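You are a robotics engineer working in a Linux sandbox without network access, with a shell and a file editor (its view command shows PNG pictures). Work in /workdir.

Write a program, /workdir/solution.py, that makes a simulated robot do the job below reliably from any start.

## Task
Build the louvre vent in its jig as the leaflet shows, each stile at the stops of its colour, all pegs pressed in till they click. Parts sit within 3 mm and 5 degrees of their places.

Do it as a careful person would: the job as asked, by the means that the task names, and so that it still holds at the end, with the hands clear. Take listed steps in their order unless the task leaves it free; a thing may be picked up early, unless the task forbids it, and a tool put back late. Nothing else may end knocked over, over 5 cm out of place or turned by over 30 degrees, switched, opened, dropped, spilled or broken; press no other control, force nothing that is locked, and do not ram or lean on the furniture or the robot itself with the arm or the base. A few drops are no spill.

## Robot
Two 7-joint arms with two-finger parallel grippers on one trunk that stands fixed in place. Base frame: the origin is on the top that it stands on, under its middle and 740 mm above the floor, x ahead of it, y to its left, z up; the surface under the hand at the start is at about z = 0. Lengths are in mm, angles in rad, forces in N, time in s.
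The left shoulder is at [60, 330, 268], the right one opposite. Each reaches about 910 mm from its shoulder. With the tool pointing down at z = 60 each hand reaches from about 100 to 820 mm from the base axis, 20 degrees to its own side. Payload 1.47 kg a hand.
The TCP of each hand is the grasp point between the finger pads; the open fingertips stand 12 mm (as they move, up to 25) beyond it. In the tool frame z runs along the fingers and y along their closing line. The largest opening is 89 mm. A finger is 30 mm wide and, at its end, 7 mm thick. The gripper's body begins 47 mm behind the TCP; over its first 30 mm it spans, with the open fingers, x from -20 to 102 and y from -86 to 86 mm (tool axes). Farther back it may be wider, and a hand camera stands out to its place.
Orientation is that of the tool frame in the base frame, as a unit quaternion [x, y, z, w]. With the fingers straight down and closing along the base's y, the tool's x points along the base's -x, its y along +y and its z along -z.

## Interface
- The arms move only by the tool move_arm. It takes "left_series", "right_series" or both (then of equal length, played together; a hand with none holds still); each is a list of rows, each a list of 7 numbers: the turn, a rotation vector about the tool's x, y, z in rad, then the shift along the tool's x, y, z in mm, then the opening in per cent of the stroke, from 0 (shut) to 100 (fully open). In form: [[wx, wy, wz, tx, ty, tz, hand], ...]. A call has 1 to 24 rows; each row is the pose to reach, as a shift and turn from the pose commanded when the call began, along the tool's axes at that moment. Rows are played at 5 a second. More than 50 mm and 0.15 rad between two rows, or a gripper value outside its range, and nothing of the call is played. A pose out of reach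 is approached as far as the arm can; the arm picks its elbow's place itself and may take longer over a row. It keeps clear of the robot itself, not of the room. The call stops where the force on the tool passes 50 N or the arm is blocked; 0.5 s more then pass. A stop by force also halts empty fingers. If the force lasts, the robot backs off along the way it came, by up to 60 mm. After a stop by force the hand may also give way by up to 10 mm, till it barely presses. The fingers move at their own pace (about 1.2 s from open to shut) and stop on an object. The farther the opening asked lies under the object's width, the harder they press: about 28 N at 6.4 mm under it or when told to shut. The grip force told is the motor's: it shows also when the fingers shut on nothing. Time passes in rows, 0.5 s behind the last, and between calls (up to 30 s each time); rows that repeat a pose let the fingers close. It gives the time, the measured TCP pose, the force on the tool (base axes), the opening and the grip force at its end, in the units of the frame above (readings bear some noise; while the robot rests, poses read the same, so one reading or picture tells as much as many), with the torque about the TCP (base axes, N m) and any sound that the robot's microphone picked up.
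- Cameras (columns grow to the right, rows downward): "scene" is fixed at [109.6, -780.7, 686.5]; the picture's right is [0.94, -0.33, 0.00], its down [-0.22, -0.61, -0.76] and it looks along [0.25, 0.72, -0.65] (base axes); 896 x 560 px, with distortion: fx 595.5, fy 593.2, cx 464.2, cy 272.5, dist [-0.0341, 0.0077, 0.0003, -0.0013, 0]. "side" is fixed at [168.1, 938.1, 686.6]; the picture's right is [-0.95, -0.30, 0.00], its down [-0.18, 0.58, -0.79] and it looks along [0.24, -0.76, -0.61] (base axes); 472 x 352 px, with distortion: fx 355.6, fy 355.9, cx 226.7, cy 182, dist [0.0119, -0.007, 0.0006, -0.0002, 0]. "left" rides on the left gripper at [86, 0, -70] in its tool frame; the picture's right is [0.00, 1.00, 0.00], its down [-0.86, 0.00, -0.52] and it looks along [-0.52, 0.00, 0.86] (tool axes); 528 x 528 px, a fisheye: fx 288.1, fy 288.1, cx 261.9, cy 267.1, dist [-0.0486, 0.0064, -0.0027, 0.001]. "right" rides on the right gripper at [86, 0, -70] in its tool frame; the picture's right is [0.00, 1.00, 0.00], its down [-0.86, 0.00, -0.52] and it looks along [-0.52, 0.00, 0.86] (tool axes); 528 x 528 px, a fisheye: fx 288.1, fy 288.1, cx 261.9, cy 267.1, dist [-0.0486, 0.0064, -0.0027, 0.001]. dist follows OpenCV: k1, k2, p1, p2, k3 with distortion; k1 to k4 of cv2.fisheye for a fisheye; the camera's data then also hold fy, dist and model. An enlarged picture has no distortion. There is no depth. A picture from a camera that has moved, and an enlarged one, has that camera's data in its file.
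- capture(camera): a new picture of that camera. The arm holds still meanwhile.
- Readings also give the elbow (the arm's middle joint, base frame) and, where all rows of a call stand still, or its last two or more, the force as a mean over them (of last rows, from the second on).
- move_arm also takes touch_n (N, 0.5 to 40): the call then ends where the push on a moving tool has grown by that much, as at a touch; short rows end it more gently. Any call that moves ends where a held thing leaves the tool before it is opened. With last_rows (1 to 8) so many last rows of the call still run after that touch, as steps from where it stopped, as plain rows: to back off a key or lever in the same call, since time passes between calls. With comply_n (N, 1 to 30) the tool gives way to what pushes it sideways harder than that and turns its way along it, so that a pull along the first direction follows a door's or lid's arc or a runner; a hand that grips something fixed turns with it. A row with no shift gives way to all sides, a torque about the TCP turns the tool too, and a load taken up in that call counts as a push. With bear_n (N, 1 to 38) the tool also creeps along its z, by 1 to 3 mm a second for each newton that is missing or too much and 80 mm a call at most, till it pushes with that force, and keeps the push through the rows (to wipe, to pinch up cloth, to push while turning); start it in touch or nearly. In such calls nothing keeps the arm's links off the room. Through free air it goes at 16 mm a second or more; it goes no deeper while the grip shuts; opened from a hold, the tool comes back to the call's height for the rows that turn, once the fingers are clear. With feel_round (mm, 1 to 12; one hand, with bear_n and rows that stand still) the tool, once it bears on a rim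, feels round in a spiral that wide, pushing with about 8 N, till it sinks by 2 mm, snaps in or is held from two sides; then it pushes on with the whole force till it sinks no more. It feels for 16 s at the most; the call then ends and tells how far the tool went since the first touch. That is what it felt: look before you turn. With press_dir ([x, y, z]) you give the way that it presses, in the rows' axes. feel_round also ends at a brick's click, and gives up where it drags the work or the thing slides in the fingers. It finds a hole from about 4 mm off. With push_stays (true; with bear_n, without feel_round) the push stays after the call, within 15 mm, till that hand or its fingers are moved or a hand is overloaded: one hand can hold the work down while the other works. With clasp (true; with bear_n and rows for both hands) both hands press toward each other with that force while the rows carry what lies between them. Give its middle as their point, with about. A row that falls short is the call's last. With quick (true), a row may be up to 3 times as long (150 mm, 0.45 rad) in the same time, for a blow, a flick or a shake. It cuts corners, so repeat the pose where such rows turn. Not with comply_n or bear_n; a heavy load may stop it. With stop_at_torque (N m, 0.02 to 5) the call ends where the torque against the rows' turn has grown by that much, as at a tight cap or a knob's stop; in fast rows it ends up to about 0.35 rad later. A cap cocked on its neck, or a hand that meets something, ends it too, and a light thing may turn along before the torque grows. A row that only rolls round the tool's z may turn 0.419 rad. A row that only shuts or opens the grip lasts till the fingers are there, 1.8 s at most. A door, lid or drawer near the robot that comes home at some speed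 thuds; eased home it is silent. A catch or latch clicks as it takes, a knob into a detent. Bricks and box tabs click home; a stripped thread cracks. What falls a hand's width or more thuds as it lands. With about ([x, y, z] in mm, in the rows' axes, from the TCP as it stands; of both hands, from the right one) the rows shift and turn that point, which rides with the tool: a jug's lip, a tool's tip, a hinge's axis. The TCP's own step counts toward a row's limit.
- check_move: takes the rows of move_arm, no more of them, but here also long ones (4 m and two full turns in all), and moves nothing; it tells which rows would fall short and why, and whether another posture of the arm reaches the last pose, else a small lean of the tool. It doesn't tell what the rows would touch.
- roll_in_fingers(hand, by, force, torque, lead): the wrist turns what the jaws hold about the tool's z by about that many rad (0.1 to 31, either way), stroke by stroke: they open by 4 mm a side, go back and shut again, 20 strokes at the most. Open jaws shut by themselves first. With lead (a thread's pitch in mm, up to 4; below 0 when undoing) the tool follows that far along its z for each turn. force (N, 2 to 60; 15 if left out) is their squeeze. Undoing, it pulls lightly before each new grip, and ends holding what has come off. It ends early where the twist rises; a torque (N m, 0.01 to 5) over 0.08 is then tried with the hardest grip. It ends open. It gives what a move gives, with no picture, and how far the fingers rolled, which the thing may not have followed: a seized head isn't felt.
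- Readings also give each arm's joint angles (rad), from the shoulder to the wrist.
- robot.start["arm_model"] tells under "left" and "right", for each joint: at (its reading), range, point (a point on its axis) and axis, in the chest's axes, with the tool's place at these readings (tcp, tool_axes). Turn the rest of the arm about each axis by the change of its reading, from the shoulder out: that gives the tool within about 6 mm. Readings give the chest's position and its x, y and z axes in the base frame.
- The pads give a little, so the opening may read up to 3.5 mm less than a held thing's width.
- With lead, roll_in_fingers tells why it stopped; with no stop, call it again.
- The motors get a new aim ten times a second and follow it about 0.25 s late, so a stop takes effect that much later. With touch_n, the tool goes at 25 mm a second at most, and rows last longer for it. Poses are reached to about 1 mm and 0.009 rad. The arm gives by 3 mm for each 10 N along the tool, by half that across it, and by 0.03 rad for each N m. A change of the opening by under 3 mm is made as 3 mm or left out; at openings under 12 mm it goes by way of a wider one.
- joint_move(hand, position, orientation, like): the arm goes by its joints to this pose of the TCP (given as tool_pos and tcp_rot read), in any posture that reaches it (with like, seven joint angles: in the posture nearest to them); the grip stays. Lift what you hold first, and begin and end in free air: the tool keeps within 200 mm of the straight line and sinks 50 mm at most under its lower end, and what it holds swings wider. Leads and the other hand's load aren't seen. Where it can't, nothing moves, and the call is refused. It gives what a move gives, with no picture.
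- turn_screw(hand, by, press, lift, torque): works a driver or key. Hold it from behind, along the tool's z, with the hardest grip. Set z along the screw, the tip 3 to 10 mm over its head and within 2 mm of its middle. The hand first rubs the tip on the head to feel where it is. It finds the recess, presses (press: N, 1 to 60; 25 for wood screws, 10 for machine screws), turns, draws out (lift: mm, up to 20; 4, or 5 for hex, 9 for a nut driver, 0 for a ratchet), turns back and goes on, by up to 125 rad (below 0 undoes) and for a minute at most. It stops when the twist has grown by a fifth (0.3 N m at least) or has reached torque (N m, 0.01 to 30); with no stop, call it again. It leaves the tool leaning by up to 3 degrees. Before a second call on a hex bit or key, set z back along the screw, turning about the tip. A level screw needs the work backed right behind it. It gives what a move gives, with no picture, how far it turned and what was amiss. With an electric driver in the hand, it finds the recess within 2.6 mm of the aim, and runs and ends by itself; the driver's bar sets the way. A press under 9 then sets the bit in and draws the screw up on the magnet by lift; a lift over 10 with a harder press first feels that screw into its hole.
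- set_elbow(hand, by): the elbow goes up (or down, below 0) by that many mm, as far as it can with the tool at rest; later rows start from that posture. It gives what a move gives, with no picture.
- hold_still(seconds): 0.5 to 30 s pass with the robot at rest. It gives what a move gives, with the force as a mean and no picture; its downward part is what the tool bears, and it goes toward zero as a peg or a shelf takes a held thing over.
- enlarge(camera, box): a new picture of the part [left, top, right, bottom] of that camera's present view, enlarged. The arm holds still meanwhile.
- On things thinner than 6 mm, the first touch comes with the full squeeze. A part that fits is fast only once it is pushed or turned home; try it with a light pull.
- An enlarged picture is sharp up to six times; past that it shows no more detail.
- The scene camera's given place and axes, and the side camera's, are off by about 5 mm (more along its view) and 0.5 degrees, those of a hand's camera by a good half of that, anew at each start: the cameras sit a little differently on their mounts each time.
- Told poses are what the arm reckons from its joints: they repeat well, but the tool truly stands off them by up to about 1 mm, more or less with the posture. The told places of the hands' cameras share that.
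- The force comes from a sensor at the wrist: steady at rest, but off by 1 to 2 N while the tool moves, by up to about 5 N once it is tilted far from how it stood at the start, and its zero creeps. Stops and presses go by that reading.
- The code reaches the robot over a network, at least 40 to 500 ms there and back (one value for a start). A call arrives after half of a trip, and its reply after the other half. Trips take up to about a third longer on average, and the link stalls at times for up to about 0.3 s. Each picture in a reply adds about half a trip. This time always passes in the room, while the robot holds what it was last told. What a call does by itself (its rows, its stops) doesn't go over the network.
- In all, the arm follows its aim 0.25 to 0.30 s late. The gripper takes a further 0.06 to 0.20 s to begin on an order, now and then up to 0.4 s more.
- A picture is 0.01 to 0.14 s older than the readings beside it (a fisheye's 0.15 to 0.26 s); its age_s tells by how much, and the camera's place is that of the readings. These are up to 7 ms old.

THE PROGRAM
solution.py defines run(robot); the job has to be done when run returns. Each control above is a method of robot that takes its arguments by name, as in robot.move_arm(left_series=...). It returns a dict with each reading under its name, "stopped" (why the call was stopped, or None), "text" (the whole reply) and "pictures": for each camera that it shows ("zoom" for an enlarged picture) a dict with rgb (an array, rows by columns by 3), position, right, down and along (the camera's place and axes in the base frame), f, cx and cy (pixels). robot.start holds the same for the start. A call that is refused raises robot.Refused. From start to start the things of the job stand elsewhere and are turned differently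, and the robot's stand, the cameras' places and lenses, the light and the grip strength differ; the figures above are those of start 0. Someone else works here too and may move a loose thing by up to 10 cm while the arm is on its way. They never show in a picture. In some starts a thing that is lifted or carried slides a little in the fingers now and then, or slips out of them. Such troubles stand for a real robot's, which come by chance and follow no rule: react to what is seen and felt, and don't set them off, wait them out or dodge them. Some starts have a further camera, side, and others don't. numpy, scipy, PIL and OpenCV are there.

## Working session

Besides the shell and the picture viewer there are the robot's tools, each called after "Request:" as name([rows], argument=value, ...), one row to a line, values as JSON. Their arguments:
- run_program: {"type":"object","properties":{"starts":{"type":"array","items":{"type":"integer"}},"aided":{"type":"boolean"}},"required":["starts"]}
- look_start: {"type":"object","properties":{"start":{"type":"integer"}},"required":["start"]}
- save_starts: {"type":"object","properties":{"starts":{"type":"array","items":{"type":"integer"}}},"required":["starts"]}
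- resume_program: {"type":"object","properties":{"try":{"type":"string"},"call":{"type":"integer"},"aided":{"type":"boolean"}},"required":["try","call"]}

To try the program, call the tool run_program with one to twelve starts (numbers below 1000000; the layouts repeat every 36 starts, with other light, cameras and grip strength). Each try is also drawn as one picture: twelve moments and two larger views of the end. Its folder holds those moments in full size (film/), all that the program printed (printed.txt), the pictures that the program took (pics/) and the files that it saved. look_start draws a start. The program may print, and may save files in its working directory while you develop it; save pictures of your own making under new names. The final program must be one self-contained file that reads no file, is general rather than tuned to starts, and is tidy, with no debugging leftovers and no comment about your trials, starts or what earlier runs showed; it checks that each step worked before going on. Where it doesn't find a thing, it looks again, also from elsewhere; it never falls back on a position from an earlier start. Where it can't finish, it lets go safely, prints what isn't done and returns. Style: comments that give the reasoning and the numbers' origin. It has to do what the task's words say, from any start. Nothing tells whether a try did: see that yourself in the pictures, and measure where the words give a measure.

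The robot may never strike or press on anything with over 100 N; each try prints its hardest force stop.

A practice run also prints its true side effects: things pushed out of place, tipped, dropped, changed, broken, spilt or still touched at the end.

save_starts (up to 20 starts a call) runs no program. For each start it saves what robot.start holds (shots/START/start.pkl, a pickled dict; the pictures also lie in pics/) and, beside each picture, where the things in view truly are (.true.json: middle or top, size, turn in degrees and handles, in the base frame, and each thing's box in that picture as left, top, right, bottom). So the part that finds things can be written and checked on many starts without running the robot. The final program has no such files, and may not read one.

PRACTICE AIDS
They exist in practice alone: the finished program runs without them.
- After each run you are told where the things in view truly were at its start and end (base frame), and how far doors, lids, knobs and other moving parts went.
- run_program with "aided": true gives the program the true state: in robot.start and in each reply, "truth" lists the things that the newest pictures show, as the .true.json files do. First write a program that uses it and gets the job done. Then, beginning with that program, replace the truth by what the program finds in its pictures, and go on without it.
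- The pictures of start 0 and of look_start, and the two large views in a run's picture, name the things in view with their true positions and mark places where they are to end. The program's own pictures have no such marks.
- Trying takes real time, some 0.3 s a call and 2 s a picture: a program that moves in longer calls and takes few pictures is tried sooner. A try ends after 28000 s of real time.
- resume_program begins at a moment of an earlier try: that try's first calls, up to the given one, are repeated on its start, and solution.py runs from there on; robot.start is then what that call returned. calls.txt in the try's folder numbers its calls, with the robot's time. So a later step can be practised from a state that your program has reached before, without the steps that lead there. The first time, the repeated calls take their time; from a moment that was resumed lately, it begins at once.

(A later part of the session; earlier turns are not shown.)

View /workdir/pics/m1.png

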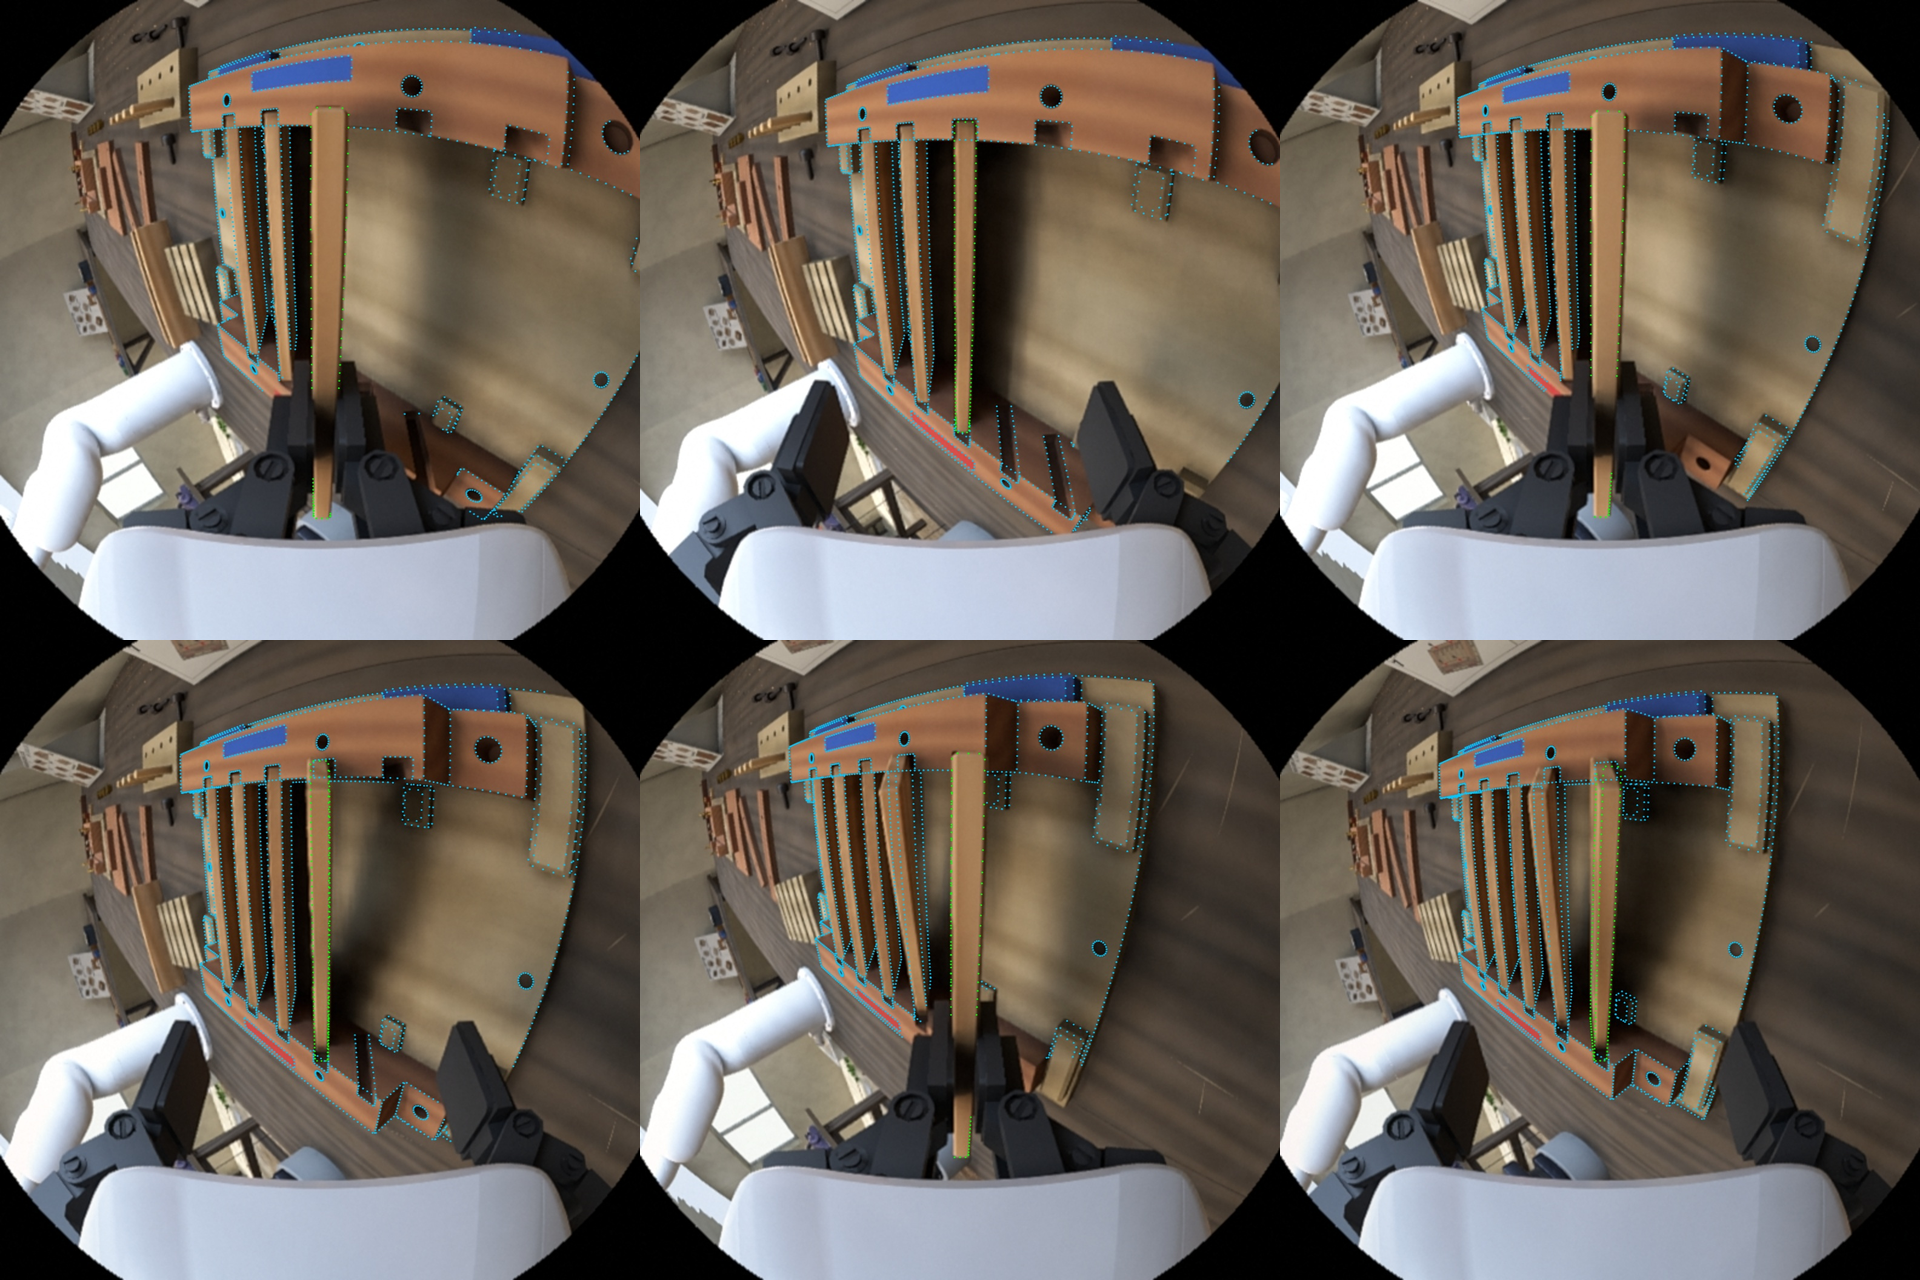

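```bash
cd /workdir; ls; ls runs src dev; wc -l src/*.py; cat src/a_head.py src/b0_shape.py
```

```text
build.py
dev
mont.py
pics
runs
shots
solution.py
src
start0
stats.py
dev:
base.py
col.py
cv.py
geo.py
geo2.py
he0.pkl
lib.py
m1.py
m2.py
m3.py
off.py
sub.py
t_find.py
t_find2.py
t_find3.py
wrap.py
x1.py
x2.py
x3.py

runs:
002_start0
003_start0
004_start0
005_start0
006_start0
007_start0
008_start0
009_start0
010_start0

src:
a_head.py
b0_shape.py
c_vision.py
d_find.py
e_arm.py
f_bench.py
g_steps.py
   84 src/a_head.py
  302 src/b0_shape.py
  147 src/c_vision.py
  126 src/d_find.py
  136 src/e_arm.py
  283 src/f_bench.py
  281 src/g_steps.py
 1359 total
"""Builds the louvre vent in its jig."""
import functools
import itertools
from collections import namedtuple

import cv2
import numpy as np
from scipy import ndimage, optimize
from scipy.spatial.transform import Rotation

# ---------------------------------------------------------------------------------------------
# Poses: 4 x 4 matrices in mm, in the base frame unless said otherwise
# ---------------------------------------------------------------------------------------------

EX, EY, EZ = np.eye(3)


def pose(position=(0, 0, 0), rotation=np.eye(3)):
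    matrix = np.eye(4)
    matrix[:3, :3] = rotation
    matrix[:3, 3] = position
    return matrix


def shift(x=0.0, y=0.0, z=0.0):
    return pose((x, y, z))


def turn(axis, angle=1.0):
    return pose(rotation=cv2.Rodrigues(np.asarray(axis, float) * angle)[0])


def flat(x, y, z, yaw):
    return shift(x, y, z) @ turn(EZ, yaw)


def inv(matrix):
    return np.linalg.inv(matrix)


def apply(matrix, points):
    return np.asarray(points, float) @ matrix[:3, :3].T + matrix[:3, 3]


def rotvec(matrix):
    return Rotation.from_matrix(matrix[:3, :3]).as_rotvec()


def from_six(six):
    """The pose of a rotation vector and a shift, in the order of a row of move_arm."""
    return shift(*six[3:]) @ turn(six[:3])


def to_six(matrix):
    return np.r_[rotvec(matrix), matrix[:3, 3]]


def yaw_of(matrix):
    return np.arctan2(matrix[1, 0], matrix[0, 0])


def wrap(angle):
    return (angle + np.pi) % (2 * np.pi) - np.pi


def unit(vector):
    return vector / np.maximum(np.linalg.norm(vector, axis=-1, keepdims=True), 1e-9)


def apart(a, b):
    return np.linalg.norm(a[:3, 3] - b[:3, 3])


def angle_apart(a, b):
    return np.linalg.norm(rotvec(inv(a) @ b))


DOWN = turn(EY, np.pi)          # the tool with its fingers down and its camera toward -x
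HALF_TURN = turn(EZ, np.pi)


class Trouble(Exception):
    """A step did not work."""


# ---------------------------------------------------------------------------------------------
# The shapes of the kit and of the hand. Sizes were measured in enlarged pictures of them.
# ---------------------------------------------------------------------------------------------

def box(x0, x1, y0, y1, z0, z1):
    """A box as its middle's pose and its half sizes."""
    low, high = np.array([x0, y0, z0], float), np.array([x1, y1, z1], float)
    return pose((low + high) / 2), np.abs(high - low) / 2


def lattice(one_box, pitch):
    middle, half = one_box
    axes = [np.linspace(-size, size, int(np.ceil(2 * size / pitch)) + 1) for size in half]
    return apply(middle, np.stack(np.meshgrid(*axes), -1).reshape(-1, 3))


def distances(points, boxes):
    """How far each point is from the nearest of the boxes; below 0 inside one."""
    nearest = np.full(len(points), np.inf)
    for middle, half in boxes:
        out = np.abs(apply(inv(middle), points)) - half
        nearest = np.minimum(nearest, np.linalg.norm(np.maximum(out, 0), axis=1) + np.minimum(out.max(1), 0))
    return nearest


class Shape:
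    """A rigid thing: points along its edges, patches of known colour and the boxes it fills."""

    axis = EX       # its long direction

    def __init__(self, name, symmetric=False):
        self.name = name
        self.symmetric = symmetric      # the same after half a turn about its z
        self.points, self.tangents = np.zeros((0, 3)), np.zeros((0, 3))
        self.patches, self.boxes = [], []

    def add(self, points, tangents):
        self.points = np.vstack([self.points, points])
        self.tangents = np.vstack([self.tangents, np.broadcast_to(tangents, points.shape)])

    def line(self, start, end, pitch=3.0):
        start, end = np.array(start, float), np.array(end, float)
        count = max(2, round(np.linalg.norm(end - start) / pitch))
        self.add(start + np.outer((np.arange(count) + 0.5) / count, end - start), unit(end - start))

    def rectangle(self, x0, x1, y0, y1, z, pitch=3.0):
        corners = [(x0, y0, z), (x1, y0, z), (x1, y1, z), (x0, y1, z)]
        for start, end in zip(corners, corners[1:] + corners[:1]):
            self.line(start, end, pitch)

    def ring(self, x, y, z, radius, count=20):
        angles = np.arange(count) * 2 * np.pi / count
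        out = np.c_[np.cos(angles), np.sin(angles), 0 * angles]
        self.add((x, y, z) + radius * out, np.cross(EZ, out))

    def hole(self, x, y, z, radius):
        self.ring(x, y, z, radius)
        self.patch("dark", x - 1, x + 1, y - 1, y + 1, z)

    def cuboid(self, x0, x1, y0, y1, z0, z1):
        self.rectangle(x0, x1, y0, y1, z0)
        self.rectangle(x0, x1, y0, y1, z1)
        for x, y in itertools.product((x0, x1), (y0, y1)):
            self.line((x, y, z0), (x, y, z1))
        self.solid(x0, x1, y0, y1, z0, z1)

    def patch(self, colour, x0, x1, y0, y1, z):
        self.patches.append((colour, lattice(box(x0, x1, y0, y1, z, z), 14)))

    def solid(self, x0, x1, y0, y1, z0, z1):
        self.boxes.append(box(x0, x1, y0, y1, z0, z1))

    def solids(self, place, grow=0.0):
        return [(place @ middle, half + grow) for middle, half in self.boxes]

    def body(self, pitch):
        return np.vstack([lattice(one, pitch) for one in self.boxes])

    def skin(self):
        """Points all over its surface, to measure distances from."""
        points = self.body(4.0 if self.radius < 170 else 10.0)
        return points[distances(points, self.boxes) > -0.01]

    def radius(self):
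        return np.linalg.norm(self.body(1e4), axis=1).max()

    def middle(self):
        corners = self.body(1e4)
        return (corners.min(0) + corners.max(0)) / 2

    def edges(self, eye):
        """The edge points, with their tangents, that an eye sees (all in the shape's frame)."""
        # The boxes are shrunk a little, or each would hide its own edges.
        shown = ~hidden(self.points, eye, self.solids(np.eye(4), -0.25))
        return self.points[shown], self.tangents[shown]


class Peg(Shape):
    """A round thing along z, from (z, radius) pairs. Its outline depends on where the eye is."""

    axis = EZ

    def __init__(self, name, profile, rims, colour):
        super().__init__(name, symmetric=True)
        self.profile = np.array(profile, float)
        self.length, self.width = self.profile[-1, 0], 2 * self.profile[:, 1].max()
        self.rims = rims
        for (z0, r0), (z1, r1) in zip(profile, profile[1:]):
            if z1 > z0:
                radius = 0.85 * max(r0, r1)     # a square post that the round one nearly covers
                self.solid(-radius, radius, -radius, radius, z0, z1)
                heights = np.arange(z0 + 2, z1 - 1, 3.0)
                if len(heights) > 2:
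                    self.patches.append((colour, np.outer(heights, EZ)))

    def edges(self, eye):
        outline = Shape(self.name)
        bearing, distance = np.arctan2(eye[1], eye[0]), max(np.hypot(eye[0], eye[1]), 1e-6)
        for (z0, r0), (z1, r1) in zip(self.profile, self.profile[1:]):
            if z1 > z0:
                # Sight lines graze a cone where its radius, carried on to the eye's level, is
                # the eye's distance from the axis times the cosine of the angle round it.
                cosine = (r0 + (r1 - r0) * (eye[2] - z0) / (z1 - z0)) / distance
                for side in (-1, 1) if abs(cosine) < 1 else ():
                    angle = bearing + side * np.arccos(cosine)
                    out = np.array([np.cos(angle), np.sin(angle), 0])
                    outline.line(r0 * out + z0 * EZ, r1 * out + z1 * EZ, 1.0)
        for z, radius in self.profile[self.rims]:
            outline.ring(0, 0, z, radius, round(5 * radius))
        rays = outline.points[:, None] + unit(eye - outline.points)[:, None] * np.arange(0.5, 50)[:, None]
        radii = np.interp(rays[..., 2], *self.profile.T, left=0, right=0)
        shown = ~(np.hypot(rays[..., 0], rays[..., 1]) < radii - 0.2).any(1)
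        return outline.points[shown], outline.tangents[shown]


# The jig's frame is the frame of the whole job: its origin is on the bench under the middle of
# the plate, x points from the red stops to the blue ones, z up.
PLATE = 12.0                    # the plate's thickness
FRAME_TOP = PLATE + 40          # the top of stiles and rails in the jig
STILE_X, RAIL_Y = 91.0, 117.0   # middles of the stiles and the rails; the corner holes are there
BUTTON_Y = 54.0                 # the button pegs' holes, along a stile
GROOVE_PITCH, GROOVE_MOUTH = 36.0, 19.0     # a groove's mouth lies that far beyond its pitch mark
GROOVE_WIDTH, GROOVE_LENGTH = 8.9, 49.5     # the grooves slant by 45 degrees
BLOCK_TOP, BLOCK_FLOOR = 20.0, 8.0          # the peg block's top and the floor of its holes
BLOCK_HOLES = (-51.0, -17.0, 17.0, 51.0)    # along it; wide ones at y = 18, narrow ones at -18


def make_jig():
    jig = Shape("jig")
    jig.rectangle(-125, 125, -152, 152, PLATE)
    jig.solid(-125, 125, -152, 152, 0, PLATE)
    for a in (-1, 1):
        jig.ring(116 * a, 0, PLATE, 3.75)
        jig.ring(0, 142 * a, PLATE, 3.75)
        for b in (-1, 1):
            jig.patch("blue" if a > 0 else "red", 113 * a, 118 * a, 68 * b, 112 * b, PLATE + 10)
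            for x0, x1, y0, y1, height in ((107.5, 123.5, 60, 120, 10), (50, 110, 132.5, 150.2, 10),
                                           (55, 74.5, 65 - 5 * b, 79 - 5 * b, 6)):
                for inset, z in ((0, 0), (0, height - 2.5), (2.5, height)):     # chamfered stops
                    corners = (a * (x0 + inset), a * (x1 - inset), b * (y0 + inset), b * (y1 - inset))
                    jig.rectangle(*corners, PLATE + z, 4.0)
                    if z:
                        jig.solid(*corners, PLATE, PLATE + z)
    return jig


def make_stile(colour, grooved):
    """x along it, the way the grooves rise; grooved is the sign of y on the grooves' side."""
    stile = Shape(colour + " stile")
    stile.rectangle(-101.5, 101.5, -16, 16, 40)
    stile.rectangle(-132, 132, -16, 16, 0)
    stile.solid(-101.5, 101.5, -16, 16, 0, 40)
    stile.solid(-132, 132, -16, 16, 0, 20)
    stile.rectangle(-30, 30, -2 * grooved, -12 * grooved, 40)
    stile.patch(colour, -25, 25, -6 * grooved, -8 * grooved, 40)
    for a in (-1, 1):
        stile.rectangle(101.5 * a, 132 * a, -16, 16, 20)
        stile.hole(BUTTON_Y * a, 0, 40, 3.55)
        stile.hole(RAIL_Y * a, 0, 20, 5.15)
        stile.patch("brown", 66 * a, 96 * a, -10 * grooved, 2 * grooved, 40)
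        for b in (-16, 16):
            stile.line((132 * a, b, 0), (132 * a, b, 20))
            stile.line((101.5 * a, b, 20), (101.5 * a, b, 40))
    down, across = unit(np.array([[-1.0, 0, -1], [1, 0, -1]]))
    for k in range(-2, 3):
        mouth = np.array([k * GROOVE_PITCH + GROOVE_MOUTH, 16 * grooved, 40])
        lips = [mouth + a * GROOVE_WIDTH / 2 ** 0.5 * EX for a in (-1, 1)]
        ends = [mouth + GROOVE_LENGTH * down + a * GROOVE_WIDTH / 2 * across for a in (-1, 1)]
        floor = -8 * grooved * EY
        stile.line(lips[0] + floor, lips[1] + floor, 2)
        for lip, end in zip(lips, ends):
            stile.line(lip, lip + floor, 2)
            stile.line(lip, end, 4)
    return stile


def make_rail():
    rail = Shape("rail", symmetric=True)
    rail.cuboid(-107, 107, -15, 15, 20, 40)
    rail.cuboid(-74.6, 74.6, -15, 15, 0, 20)
    # The two halves are of one piece: no edge runs between them.
    real = (rail.points[:, 2] != 20) | (np.abs(rail.points[:, 0]) > 74.5)
    rail.points, rail.tangents = rail.points[real], rail.tangents[real]
    for a in (-1, 1):
        rail.hole(STILE_X * a, 0, 40, 5.15)
        rail.patch("brown", 5 * a, 78 * a, -8, 8, 40)
    return rail


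def make_bead():
    bead = Shape("cover bead", symmetric=True)
    bead.cuboid(-100, 100, -16, 16, 0, 12)
    bead.patch("brown", -40, 40, -9, 9, 12)
    for a in (-1, 1):
        bead.hole(BUTTON_Y * a, 0, 12, 3.8)
        bead.patch("brown", 66 * a, 94 * a, -9, 9, 12)
    return bead


class Slat(Shape):
    """x along it, y through it, z across its width, from its middle. Its edges are rounded."""

    HALF, ROUNDING = np.array([82.0, 4, 22]), 1.0

    def __init__(self):
        super().__init__("slat", symmetric=True)
        self.cuboid(-82, 82, -4, 4, -22, 22)
        for x in (-52, 0, 52):
            self.patch("pale", x - 24, x + 24, 0, 0, 22)

    def edges(self, eye):
        # A rounded edge shows where the sight line grazes it, or at its middle between two
        # faces that are both in sight.
        points, tangents = super().edges(eye)
        out = np.sign(points) * (np.abs(points) > self.HALF - 1e-6)
        facing = out * (eye - points)
        grazing = np.abs(facing).sum(1, keepdims=True) - np.abs(facing)
        normals = unit(out * np.where((facing < 0).any(1, keepdims=True), grazing, 1))
        return points + self.ROUNDING * (normals - out), tangents


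def make_block():
    block = Shape("peg block")
    block.cuboid(-69, 69, -36, 36, 0, BLOCK_TOP)
    block.patch("tan", -60, 60, -30, -8, BLOCK_TOP)
    for x in BLOCK_HOLES:
        block.ring(x, -18, BLOCK_TOP, 4.1)
        block.ring(x, 18, BLOCK_TOP, 5.7)
    return block


def make_leaflet():
    """From the middle of its lower edge, x toward its back: an A3 board that leans by 30 degrees."""
    leaflet, lean = Shape("leaflet"), turn(EY, np.pi / 6)
    leaflet.line((0, -210, 0), (0, 210, 0), 6.0)
    for y in (-210, 210):
        leaflet.line((0, y, 0), apply(lean, (0, y, 297)), 4.0)
        leaflet.patch("bench", -8, 8, y * 1.06, y * 1.12, 0)
        leaflet.patch("white", 8, 14, y * 0.8, y * 0.94, 0)
    leaflet.patch("white", 5, 5, -180, 180, 0)
    leaflet.patch("bench", -8, -8, -180, 180, 0)
    middle, half = box(0, 20, -210, 210, 0, 297)
    leaflet.boxes.append((lean @ middle, half))
    leaflet.solid(60, 190, -210, 210, 0, 100)       # its prop and foot
    return leaflet


JIG, RAIL, BEAD, SLAT, BLOCK = make_jig(), make_rail(), make_bead(), Slat(), make_block()
LEAFLET = make_leaflet()
POST = Shape("post")                        # an arm's foot, or the camera's pole between them
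POST.solid(-62, 62, -45, 45, 0, 340)
POST.solid(-45, 45, -62, 62, 0, 340)
RED_STILE, BLUE_STILE = make_stile("red", 1), make_stile("blue", -1)
CORNER_PEG = Peg("corner peg", [(0, 3.5), (4, 5), (53, 5), (54, 4.2)], [0, 3], "pale")
BUTTON_PEG = Peg("button peg", [(0, 2.25), (4.3, 3.3), (26, 3.3), (26, 8), (35.6, 8), (38.4, 5.1)],
                 [0, 3, 4, 5], "black")

CAMERA_AT = np.array([86.0, 0, -70])        # a hand camera in the tool's frame
FISHEYE_RIM = 1.02                          # beyond this radius, in focal lengths, all is black
FULL_GAP = 88.8


def fingertip(gap):
    """How far the fingertips stand beyond the TCP: they swing on 55 mm links, from 12 when open."""
    return np.sqrt(55 ** 2 - (35.5 - (FULL_GAP - gap) / 2) ** 2) - 30


def hand_boxes(gap):
    """The hand in the tool's frame: fingers (the first four boxes), links, body, camera, wrist."""
    tip, half = fingertip(gap), gap / 2
    boxes = [box(-15, 15, a * half, a * (half + 7), tip - 38, tip) for a in (-1, 1)]
    boxes += [box(-10, 10, a * half, a * (half + 14), tip - 50, tip - 11) for a in (-1, 1)]
    boxes += [box(-20, 20, a * half, a * (half + 26), -47, tip - 38) for a in (-1, 1)]
    reach = max(half + 42, 58)
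    return boxes + [box(-20, 20, -reach, reach, -77, -47), box(-39, 39, -60, 60, -160, -72),
                    box(40, 102, -20, 20, -120, -47), box(-68, -39, -26, 26, -145, -90),
                    box(-52, 52, -52, 52, -300, -160)]
```

```bash
cd /workdir; cat src/c_vision.py src/d_find.py
```

```text
# ---------------------------------------------------------------------------------------------
# Measuring: a shape's edges are drawn into a picture and pulled onto the edges seen there
# ---------------------------------------------------------------------------------------------

class View:
    """A picture from a hand camera, with the camera's pose put right by its calibration."""

    def __init__(self, picture, world, mount, blockers, tint):
        self.rgb = np.asarray(picture["rgb"], np.float32)
        # Edges are sought in a log-like scale, so that they count alike in light and in shade.
        self.log = np.log(self.rgb + 25)
        axes = np.array([picture["right"], picture["down"], picture["along"]], float).T
        left, _, right = np.linalg.svd(axes)
        self.told = pose(picture["position"], left @ right)
        self.frame = world @ self.told @ mount
        self.focal = np.array([picture["f"], picture.get("fy") or picture["f"]], float)
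        self.centre = np.array([picture["cx"], picture["cy"]], float)
        self.fisheye = picture["dist"] if picture.get("model") == "fisheye" else None
        self.blockers, self.tint = list(blockers), tint

    @property
    def eye(self):
        return self.frame[:3, 3]

    def bend(self, angle):
        return angle * np.polyval([*self.fisheye[::-1], 1], angle ** 2)

    def project(self, local):
        """Pixels of points given in the camera's own frame."""
        if self.fisheye is None:
            plane = local[..., :2] / np.maximum(local[..., 2:], 1e-3)
        else:
            off = np.maximum(np.hypot(local[..., 0], local[..., 1]), 1e-9)
            angle = np.minimum(np.arctan2(off, local[..., 2]), 1.5)
            plane = local[..., :2] * (self.bend(angle) / off)[..., None]
        return plane * self.focal + self.centre

    def pixels(self, points):
        return self.project(apply(inv(self.frame), points))

    def inside(self, pixels, margin=3):
        height, width = self.rgb.shape[:2]
        within = ((pixels >= margin) & (pixels < (width - margin, height - margin))).all(-1)
        if self.fisheye is not None:
            within &= np.linalg.norm((pixels - self.centre) / self.focal, axis=-1) < FISHEYE_RIM
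        return within

    def sees(self, points):
        """Which points lie in the picture and are not behind the robot's own hand."""
        return self.inside(self.pixels(points)) & ~hidden(points, self.eye, self.blockers)

    def brightness(self, points):
        return self.sample(self.rgb, self.pixels(points)).mean(-1)

    def sample(self, image, pixels):
        grid = pixels.reshape(len(pixels), -1, 2).astype(np.float32)
        values = cv2.remap(image, grid, None, cv2.INTER_LINEAR, borderMode=cv2.BORDER_REPLICATE)
        return values.reshape(*pixels.shape[:-1], -1)


def hidden(points, eye, boxes):
    """Which points have one of the boxes (pose, half sizes) between them and the eye."""
    behind = np.zeros(points.shape[:-1], bool)
    for box, half in boxes:
        start, end = apply(inv(box), points), apply(inv(box), eye)
        way = end - start
        way[np.abs(way) < 1e-9] = 1e-9
        low, high = (-half - start) / way, (half - start) / way
        enter, leave = np.minimum(low, high).max(-1), np.maximum(low, high).min(-1)
        behind |= (enter < leave) & (leave > 0) & (enter < 1)
    return behind


def edge_candidates(view, pixels, tangents, reach):
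    """For each pixel, the three strongest edges across its tangent: offsets and strengths."""
    normals = tangents[:, ::-1] * (1, -1)
    across = np.arange(-np.ceil(reach) - 3, np.ceil(reach) + 3.1, 0.5)
    grid = (pixels[:, None, None] + across[None, :, None, None] * normals[:, None, None]
            + np.arange(-2, 2.1)[None, None, :, None] * tangents[:, None, None])
    profile = view.sample(view.log, grid).mean(2)
    slope = np.linalg.norm(ndimage.gaussian_filter1d(profile, 1.6, axis=1, order=1), axis=2) * 2
    before, here, after = slope[:, 4:-6], slope[:, 5:-5], slope[:, 6:-4]
    peaks = np.where((here >= before) & (here > after), here, 0)
    offsets = across[5:-5] + 0.25 * (before - after) / np.minimum(before - 2 * here + after, -1e-9)
    best = np.argsort(-peaks, axis=1)[:, :3]
    peaks = np.take_along_axis(peaks, best, 1)
    offsets = np.where(peaks > 0, np.take_along_axis(offsets, best, 1), 0)
    # Wood grain and noise stay under 0.02 a pixel; true edges mostly reach 0.06 and more.
    return normals, offsets, peaks ** 2 / (peaks ** 2 + 0.04 ** 2)


def drawn_edges(view, shape, place, others):
    """The shape's edge points that the view shows: the points, their pixels and tangents."""
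    points, tangents = shape.edges(apply(inv(place), view.eye))
    world = apply(place, points)
    pixels = view.pixels(world)
    along = view.pixels(apply(place, points + 0.1 * tangents)) - pixels
    scale = view.focal[0] / np.linalg.norm(world - view.eye, axis=1)
    keep = (view.sees(world) & ~hidden(world, view.eye, others)
            & (np.linalg.norm(along, axis=1) > 0.03 * scale))
    return points[keep], pixels[keep], unit(along[keep]), scale[keep], np.abs(tangents[keep] @ shape.axis) > 0.9


def fit(views, shape, guess, spread, reach=3.0, others=()):
    """Pose of a shape, and the share of its visible edges that were found (0 to 1).

    spread is how far the pose may be off the guess (three turns and three shifts in the shape's
    axes), reach how far from the drawn edges to look (mm). The pull narrows round by round, so
    that a strong edge nearby draws the shape in at first, but does not bias the result.
    """
    spread = np.maximum(np.asarray(spread, float), 1e-6)
    steps = np.array([1e-4] * 3 + [1e-2] * 3)
    six = np.zeros(6)
    for narrow in (1.0, 0.5, 0.2, 0.0):
        found, lengthwise = [], []
        for view in views:
            points, pixels, tangents, scale, along = drawn_edges(view, shape, guess @ from_six(six), others)
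            if len(points):
                lengthwise.append(along)
                width = np.maximum(0.6 * reach * narrow * scale, 0.9)
                normals, offsets, strengths = edge_candidates(view, pixels, tangents, 2.5 * width.max())
                levels = (pixels * normals).sum(1)[:, None] + offsets
                found.append((view, points, normals, levels, strengths, width[:, None]))
        if sum(len(entry[1]) for entry in found) < 12:
            return guess, 0.0
        for _ in range(5):
            matrix, vector, marks = np.diag(spread ** -2.0), -six / spread ** 2, []
            places = [guess @ from_six(six + step) for step in (0 * six, *np.diag(steps))]
            for view, points, normals, levels, strengths, width in found:
                back = inv(view.frame)
                drawn = np.array([(view.project(apply(back @ place, points)) * normals).sum(1)
                                  for place in places])
                slopes = (drawn[1:] - drawn[0]).T / steps
                misses = levels - drawn[0][:, None]
                pulls = strengths * np.exp(-0.5 * (misses / width) ** 2)
                miss = np.take_along_axis(misses, pulls.argmax(1)[:, None], 1)[:, 0]
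                weight = pulls.max(1) / width[:, 0] ** 2
                matrix += slopes.T @ (slopes * weight[:, None])
                vector += slopes.T @ (miss * weight)
                marks.append(pulls.max(1))
            six = six + np.linalg.solve(matrix, vector)
    # A bar that has slid along itself still has its long edges, so its cross edges count as much.
    marks, lengthwise = np.concatenate(marks), np.concatenate(lengthwise)
    groups = [group for group in (marks[lengthwise], marks[~lengthwise]) if len(group) > 5]
    return guess @ from_six(six), np.mean([group.mean() for group in groups])


# ---------------------------------------------------------------------------------------------
# Finding: a picture is laid flat at the height of a part's top, and searched for that top
# ---------------------------------------------------------------------------------------------

def bench_tint(rgb):
    """The bench's colour in a picture from above it: that of the darker third of the middle."""
    pixels = np.asarray(rgb, float)[40:280, 100:430].reshape(-1, 3)
    return np.median(pixels[pixels.sum(1) <= np.percentile(pixels.sum(1), 35)], axis=0)


def ramp(values, zero, one):
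    return np.clip((values - zero) / (one - zero), 0, 1)


class Plan:
    """What a view shows of the level z around a point, as a map of edges and colours."""

    BEARINGS = 12

    def __init__(self, view, centre, radius, z, grain):
        self.z, self.grain = z, grain
        ticks = np.arange(-radius, radius, grain)
        self.corner = np.array(centre[:2], float) - radius
        x, y = np.meshgrid(ticks + centre[0], ticks + centre[1], indexing="ij")
        points = np.stack([x, y, 0 * x + z], -1)
        self.seen = view.sees(points)
        fine = view.focal[0] * grain / max(view.eye[2] - z, 50)      # picture pixels to a cell
        self.rgb = view.sample(cv2.GaussianBlur(view.rgb, (0, 0), max(0.4 * fine, 0.3)), view.pixels(points))
        self.colours = self.colour_maps(view.tint)

    def colour_maps(self, tint):
        """How well each cell has each colour. Ratios to the bench's take out the camera's cast."""
        red, green, blue = np.moveaxis(np.log((cv2.GaussianBlur(self.rgb, (0, 0), 0.8) + 2) / tint), -1, 0)
        warm, yellow, light = red - green, green - blue, (red + green + blue) / 3

        def disc(size):
            return cv2.getStructuringElement(cv2.MORPH_ELLIPSE, (int(size / self.grain) | 1,) * 2)

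        floor = np.percentile(light[self.seen], 20) if self.seen.any() else 0
        # The bench's own brightness near each cell: a mean over the cells that are about as dark.
        bench = (self.seen & (np.abs(light - floor) < 0.35)).astype(np.float32)
        total, weight = (cv2.GaussianBlur(values, (0, 0), 20 / self.grain) for values in (light * bench, bench))
        shade = (total + 0.01 * floor) / (weight + 0.01) - light
        maps = {
            "red": ramp(warm, 0.4, 0.6),
            "blue": ramp(yellow, -0.25, -0.45),
            "brown": ramp(warm, 0.09, 0.17) * ramp(warm, 0.6, 0.45) * ramp(yellow, 0.0, 0.08),
            "tan": ramp(warm, 0.13, 0.07) * ramp(yellow, -0.02, 0.05) * ramp(light - floor, 0.2, 0.45),
            "pale": ramp(warm, 0.3, 0.22) * ramp(yellow, 0.04, 0.13) * ramp(light - floor, 0.4, 0.7),
            "white": ramp(yellow, 0.06, 0.0) * ramp(yellow, -0.4, -0.3) * ramp(light - floor, 0.3, 0.6),
            "bench": ramp(light - floor, 0.45, 0.3),
            "dark": ramp(cv2.morphologyEx(light, cv2.MORPH_BLACKHAT, disc(16)), 0.1, 0.3),
            "black": ramp(shade, 0.03, 0.2) * ramp(warm, 0.2, 0.1) * ramp(yellow, -0.45, -0.3),
        }
        return {name: (values * self.seen).astype(np.float32) for name, values in maps.items()}

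    def edge_maps(self):
        """For each bearing of an edge's normal, how strong such an edge is in or next to a cell."""
        log = cv2.GaussianBlur(np.log(self.rgb + 25), (0, 0), 0.8)
        dx, dy = np.gradient(log, axis=(0, 1))
        xx, xy, yy = (dx * dx).sum(-1), (dx * dy).sum(-1), (dy * dy).sum(-1)
        inner = ndimage.binary_erosion(self.seen, iterations=3)
        maps = []
        for angle in np.arange(self.BEARINGS) * np.pi / self.BEARINGS:
            power = np.maximum((xx - yy) * np.cos(2 * angle) + 2 * xy * np.sin(2 * angle), 0)
            strength = (power / (power + 0.06 ** 2) * inner).astype(np.float32)
            maps.append(cv2.GaussianBlur(cv2.dilate(strength, np.ones((2, 2))), (0, 0), 0.8))
        return maps

    def cells(self, points):
        return np.round((points[..., :2] - self.corner) / self.grain).astype(int)

    def search(self, shape, rest, count, yaw_step):
        """The likeliest places of a shape that lies as in the pose rest, but for x, y and yaw."""
        points, tangents = shape.edges(apply(inv(rest), 1e4 * EZ))
        points, tangents = apply(rest, points), tangents @ rest[:3, :3].T
        level = (np.abs(points[:, 2] - self.z) < 7) & (np.abs(tangents[:, 2]) < 0.5)
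        every = max(1, level.sum() // 70)
        points, tangents = points[level][::every], tangents[level][::every]
        patches = [(colour, apply(rest, spots)) for colour, spots in shape.patches]
        patches = [(colour, spots) for colour, spots in patches if abs(spots[0, 2] - self.z) < 12]
        pad = int((np.linalg.norm(points[:, :2], axis=1).max() + 30) / self.grain)
        edges = [np.pad(values, pad) for values in self.edge_maps()]
        colours = {colour: np.pad(self.colours[colour], pad) for colour, _ in patches}
        size = len(self.seen)

        def mean_over(maps, spots):
            total = np.zeros((size, size), np.float32)
            for values, (i, j) in zip(maps, np.round(spots[:, :2] / self.grain).astype(int) + pad):
                total += values[i:i + size, j:j + size]
            return total / len(spots)

        best, best_yaw = np.zeros((size, size), np.float32), np.zeros((size, size))
        upright = shape.symmetric and abs(rest[2, 2]) > 0.9
        for yaw in np.arange(0, np.pi if upright else 2 * np.pi, yaw_step):
            spin = turn(EZ, yaw)
            normals = np.arctan2(tangents[:, 1], tangents[:, 0]) + yaw + np.pi / 2
            bearings = np.round(normals / np.pi * self.BEARINGS).astype(int) % self.BEARINGS
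            score = mean_over([edges[k] for k in bearings], apply(spin, points))
            score *= 0.1 + sum(mean_over(itertools.repeat(colours[colour]), apply(spin, spots[::1 + len(spots) // 8]))
                               for colour, spots in patches) / max(len(patches), 1)
            best_yaw[score > best] = yaw
            best = np.maximum(best, score)
        places = []
        for _ in range(count):
            i, j = np.unravel_index(best.argmax(), best.shape)
            if best[i, j] < 0.12:
                break
            place = flat(*(self.corner + self.grain * np.array([i, j])), 0, best_yaw[i, j]) @ rest
            places.append(place)
            filled = self.cells(apply(place, shape.body(2.0)))
            for cell in filled[((filled >= 0) & (filled < size)).all(1)]:
                best[max(cell[0] - 2, 0):cell[0] + 3, max(cell[1] - 2, 0):cell[1] + 3] = 0
        return places

    def looks_like(self, shape, place, over=min):
        """How well the patches that are in sight have their colours: the worst of them, 0 to 1."""
        marks = []
        for colour, spots in shape.patches:
            spots = apply(place, spots)
            i, j = np.clip(self.cells(spots), 0, len(self.seen) - 1).T
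            if abs(spots[0, 2] - self.z) < 12 and self.seen[i, j].mean() > 0.5:
                marks.append(self.colours[colour][i, j][self.seen[i, j]].mean())
        return over(marks) if len(marks) > len(shape.patches) / 3 else 0.0
```

```bash
cd /workdir; cat src/e_arm.py
```

```text
# ---------------------------------------------------------------------------------------------
# One arm. It takes and gives poses in the jig's frame, once it has been told where that is.
# ---------------------------------------------------------------------------------------------

class Arm:
    WRIST = 220.0       # the wrist lies about this far behind the TCP
    GIVE = np.array([0.15, 0.15, 0.3])      # mm for each newton, along the tool's axes

    def __init__(self, robot, side):
        self.robot, self.side = robot, side
        self.origin, self.mount, self.calibrated = np.eye(4), np.eye(4), False
        self.read(robot.start)
        self.aim, self.trust, self.opening = self.told, 1, self.gap
        chest = pose(robot.start["chest position"], np.array(robot.start["chest axes"]).T)
        self.told_shoulder = apply(chest, robot.start["arm_model"][side]["point"][1])
        picture = robot.start["pictures"][side]
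        self.tint = bench_tint(picture["rgb"])
        self.first_view = self.view_of(picture)
        self.camera = inv(self.told) @ self.first_view.told
        self.load = self.grip = None        # the thing in the fingers, and the tool's pose in it

    def read(self, reply):
        def reading(name):
            return np.array(reply[f"{self.side}_{name}"], float)

        self.told = pose(reading("tool_pos"), Rotation.from_quat(reading("tcp_rot")).as_matrix())
        self.force, self.gap, self.elbow = reading("force"), float(reading("finger_gap")), reading("elbow")
        self.stopped, self.said = reply["stopped"], reply["text"]

    @property
    def tool(self):
        return inv(self.origin) @ self.told

    @property
    def aimed(self):
        return inv(self.origin) @ self.aim

    @property
    def shoulder(self):
        return apply(inv(self.origin), self.told_shoulder)

    def posture(self, tool):
        """The tool's lean, its yaw, the last joint's twist, and the wrist as seen from the shoulder.

        The last joint ends where the camera points back at the shoulder, so the yaw is counted
        on from the opposite side: a way between two such yaws never passes that end.
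        """
        fingers = tool[:3, 2]
        lean = unit(np.cross(-EZ, fingers)) * np.arccos(np.clip(-fingers[2], -1, 1))
        wrist = tool[:3, 3] - self.WRIST * fingers - self.shoulder
        outward = np.arctan2(wrist[1], wrist[0]) - np.pi
        twist = wrap(yaw_of(turn(-lean) @ tool @ DOWN) - outward)
        return lean, outward + twist, twist, wrist

    def strain(self, tool):
        """How awkward a pose is: 0 in the middle of the arm's ranges, infinite well outside."""
        _, _, twist, wrist = self.posture(tool)
        out, far = np.hypot(*wrist[:2]), np.linalg.norm(wrist)
        # check_move finds an upright tool in reach from about 190 to 710 mm off the shoulder.
        if out < 165 or far > 745 or abs(twist) > 2.9:
            return np.inf
        return max(0, 250 - out) / 20 + max(0, far - 520) / 50 + max(0, abs(twist) - 2) * 3 + abs(twist) / 10

    def between(self, poses, stride, swing):
        """Poses from the first to the last, by way of the others, at most stride mm and swing rad apart."""
        path = []
        for start, end in zip(poses, poses[1:]):
            (lean0, yaw0), (lean1, yaw1) = self.posture(start)[:2], self.posture(end)[:2]
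            angle = np.hypot(np.linalg.norm(lean1 - lean0) * 1.3, yaw1 - yaw0)
            count = int(np.ceil(max(apart(start, end) / stride, angle / swing, 1)))
            for part in np.arange(1, count + 1) / count:
                path.append(pose(start[:3, 3] + part * (end[:3, 3] - start[:3, 3]))
                            @ turn(lean0 + part * (lean1 - lean0))
                            @ turn(EZ, yaw0 + part * (yaw1 - yaw0)) @ DOWN)
        return path

    def rows(self, path):
        rows = [[*to_six(inv(self.aimed) @ tool).tolist(), min(100.0, self.opening / FULL_GAP * 100)]
                for tool in path]
        return {self.side + "_series": rows}

    def reaches(self, poses):
        path = self.between([self.aimed, *poses], 2000, 1.2)
        try:
            return "fall short" not in self.robot.check_move(**self.rows(path))["text"]
        except self.robot.Refused:
            return False

    def move(self, *poses, opening=None, stride=40.0, **how):
        """Go through the poses. False if a touch or a force stopped the arm."""
        self.opening = self.opening if opening is None else float(opening)
        path = self.between([self.aimed, *poses], stride, 0.12)
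        for first in range(0, len(path), 24):
            part = path[first:first + 24]
            self.read(self.robot.move_arm(**self.rows(part), **how))
            # Rows count from the last aim, which is not told. It is known as long as moves run
            # to their end; after a stop it is guessed from the pose and the force. Each pose
            # reached in free air then refines it: their mean evens out the joints' coarse steps.
            self.aim = self.origin @ part[-1]
            if self.stopped or "bear_n" in how:
                self.aim, self.trust = self.told @ shift(*(-self.GIVE * (self.force @ self.told[:3, :3]))), 0
            elif apart(self.aim, self.told) > 4 and np.linalg.norm(self.force) < 6:
                self.aim, self.trust = self.told, 0
            elif np.linalg.norm(self.force) < 3 and not how:
                self.trust = min(self.trust + 1, 6)
                self.aim = self.aim @ from_six(to_six(inv(self.aim) @ self.told) / self.trust)
            if self.stopped:
                return False
        return True

    def set_gap(self, opening):
        self.move(self.aimed, opening=opening)

    def raise_elbow(self):
        """Turns of the tool drag the elbow aside and down, until joints come to their ends."""
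        wrist = apply(self.told, (0, 0, -self.WRIST)) - self.told_shoulder
        elbow = self.elbow - self.told_shoulder
        if abs(unit(np.cross(EZ, wrist)) @ unit(elbow - unit(wrist) * (unit(wrist) @ elbow))) > 0.35:
            self.read(self.robot.set_elbow(hand=self.side, by=250))

    def view_of(self, picture):
        fingers = [(self.tool @ middle, half + 1.0) for middle, half in hand_boxes(self.gap)[:8]]
        return View(picture, inv(self.origin), self.mount, fingers, self.tint)

    def look(self, points=None):
        """A new picture; an enlarged one of the points, if some are given."""
        if points is None:
            return self.view_of(self.robot.capture(camera=self.side)["pictures"][self.side])
        pixels = self.first_view.project(apply(inv(self.tool @ self.camera), points))
        width = self.first_view.rgb.shape[1]
        half = np.clip(np.ptp(pixels, axis=0).max() / 2 + 15, width / 12, width / 3)
        middle = np.clip((pixels.min(0) + pixels.max(0)) / 2, half + 1, width - half - 1)
        frame = np.round(np.r_[middle - half, middle + half]).astype(int).tolist()
        return self.view_of(self.robot.enlarge(camera=self.side, box=frame)["pictures"]["zoom"])
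```

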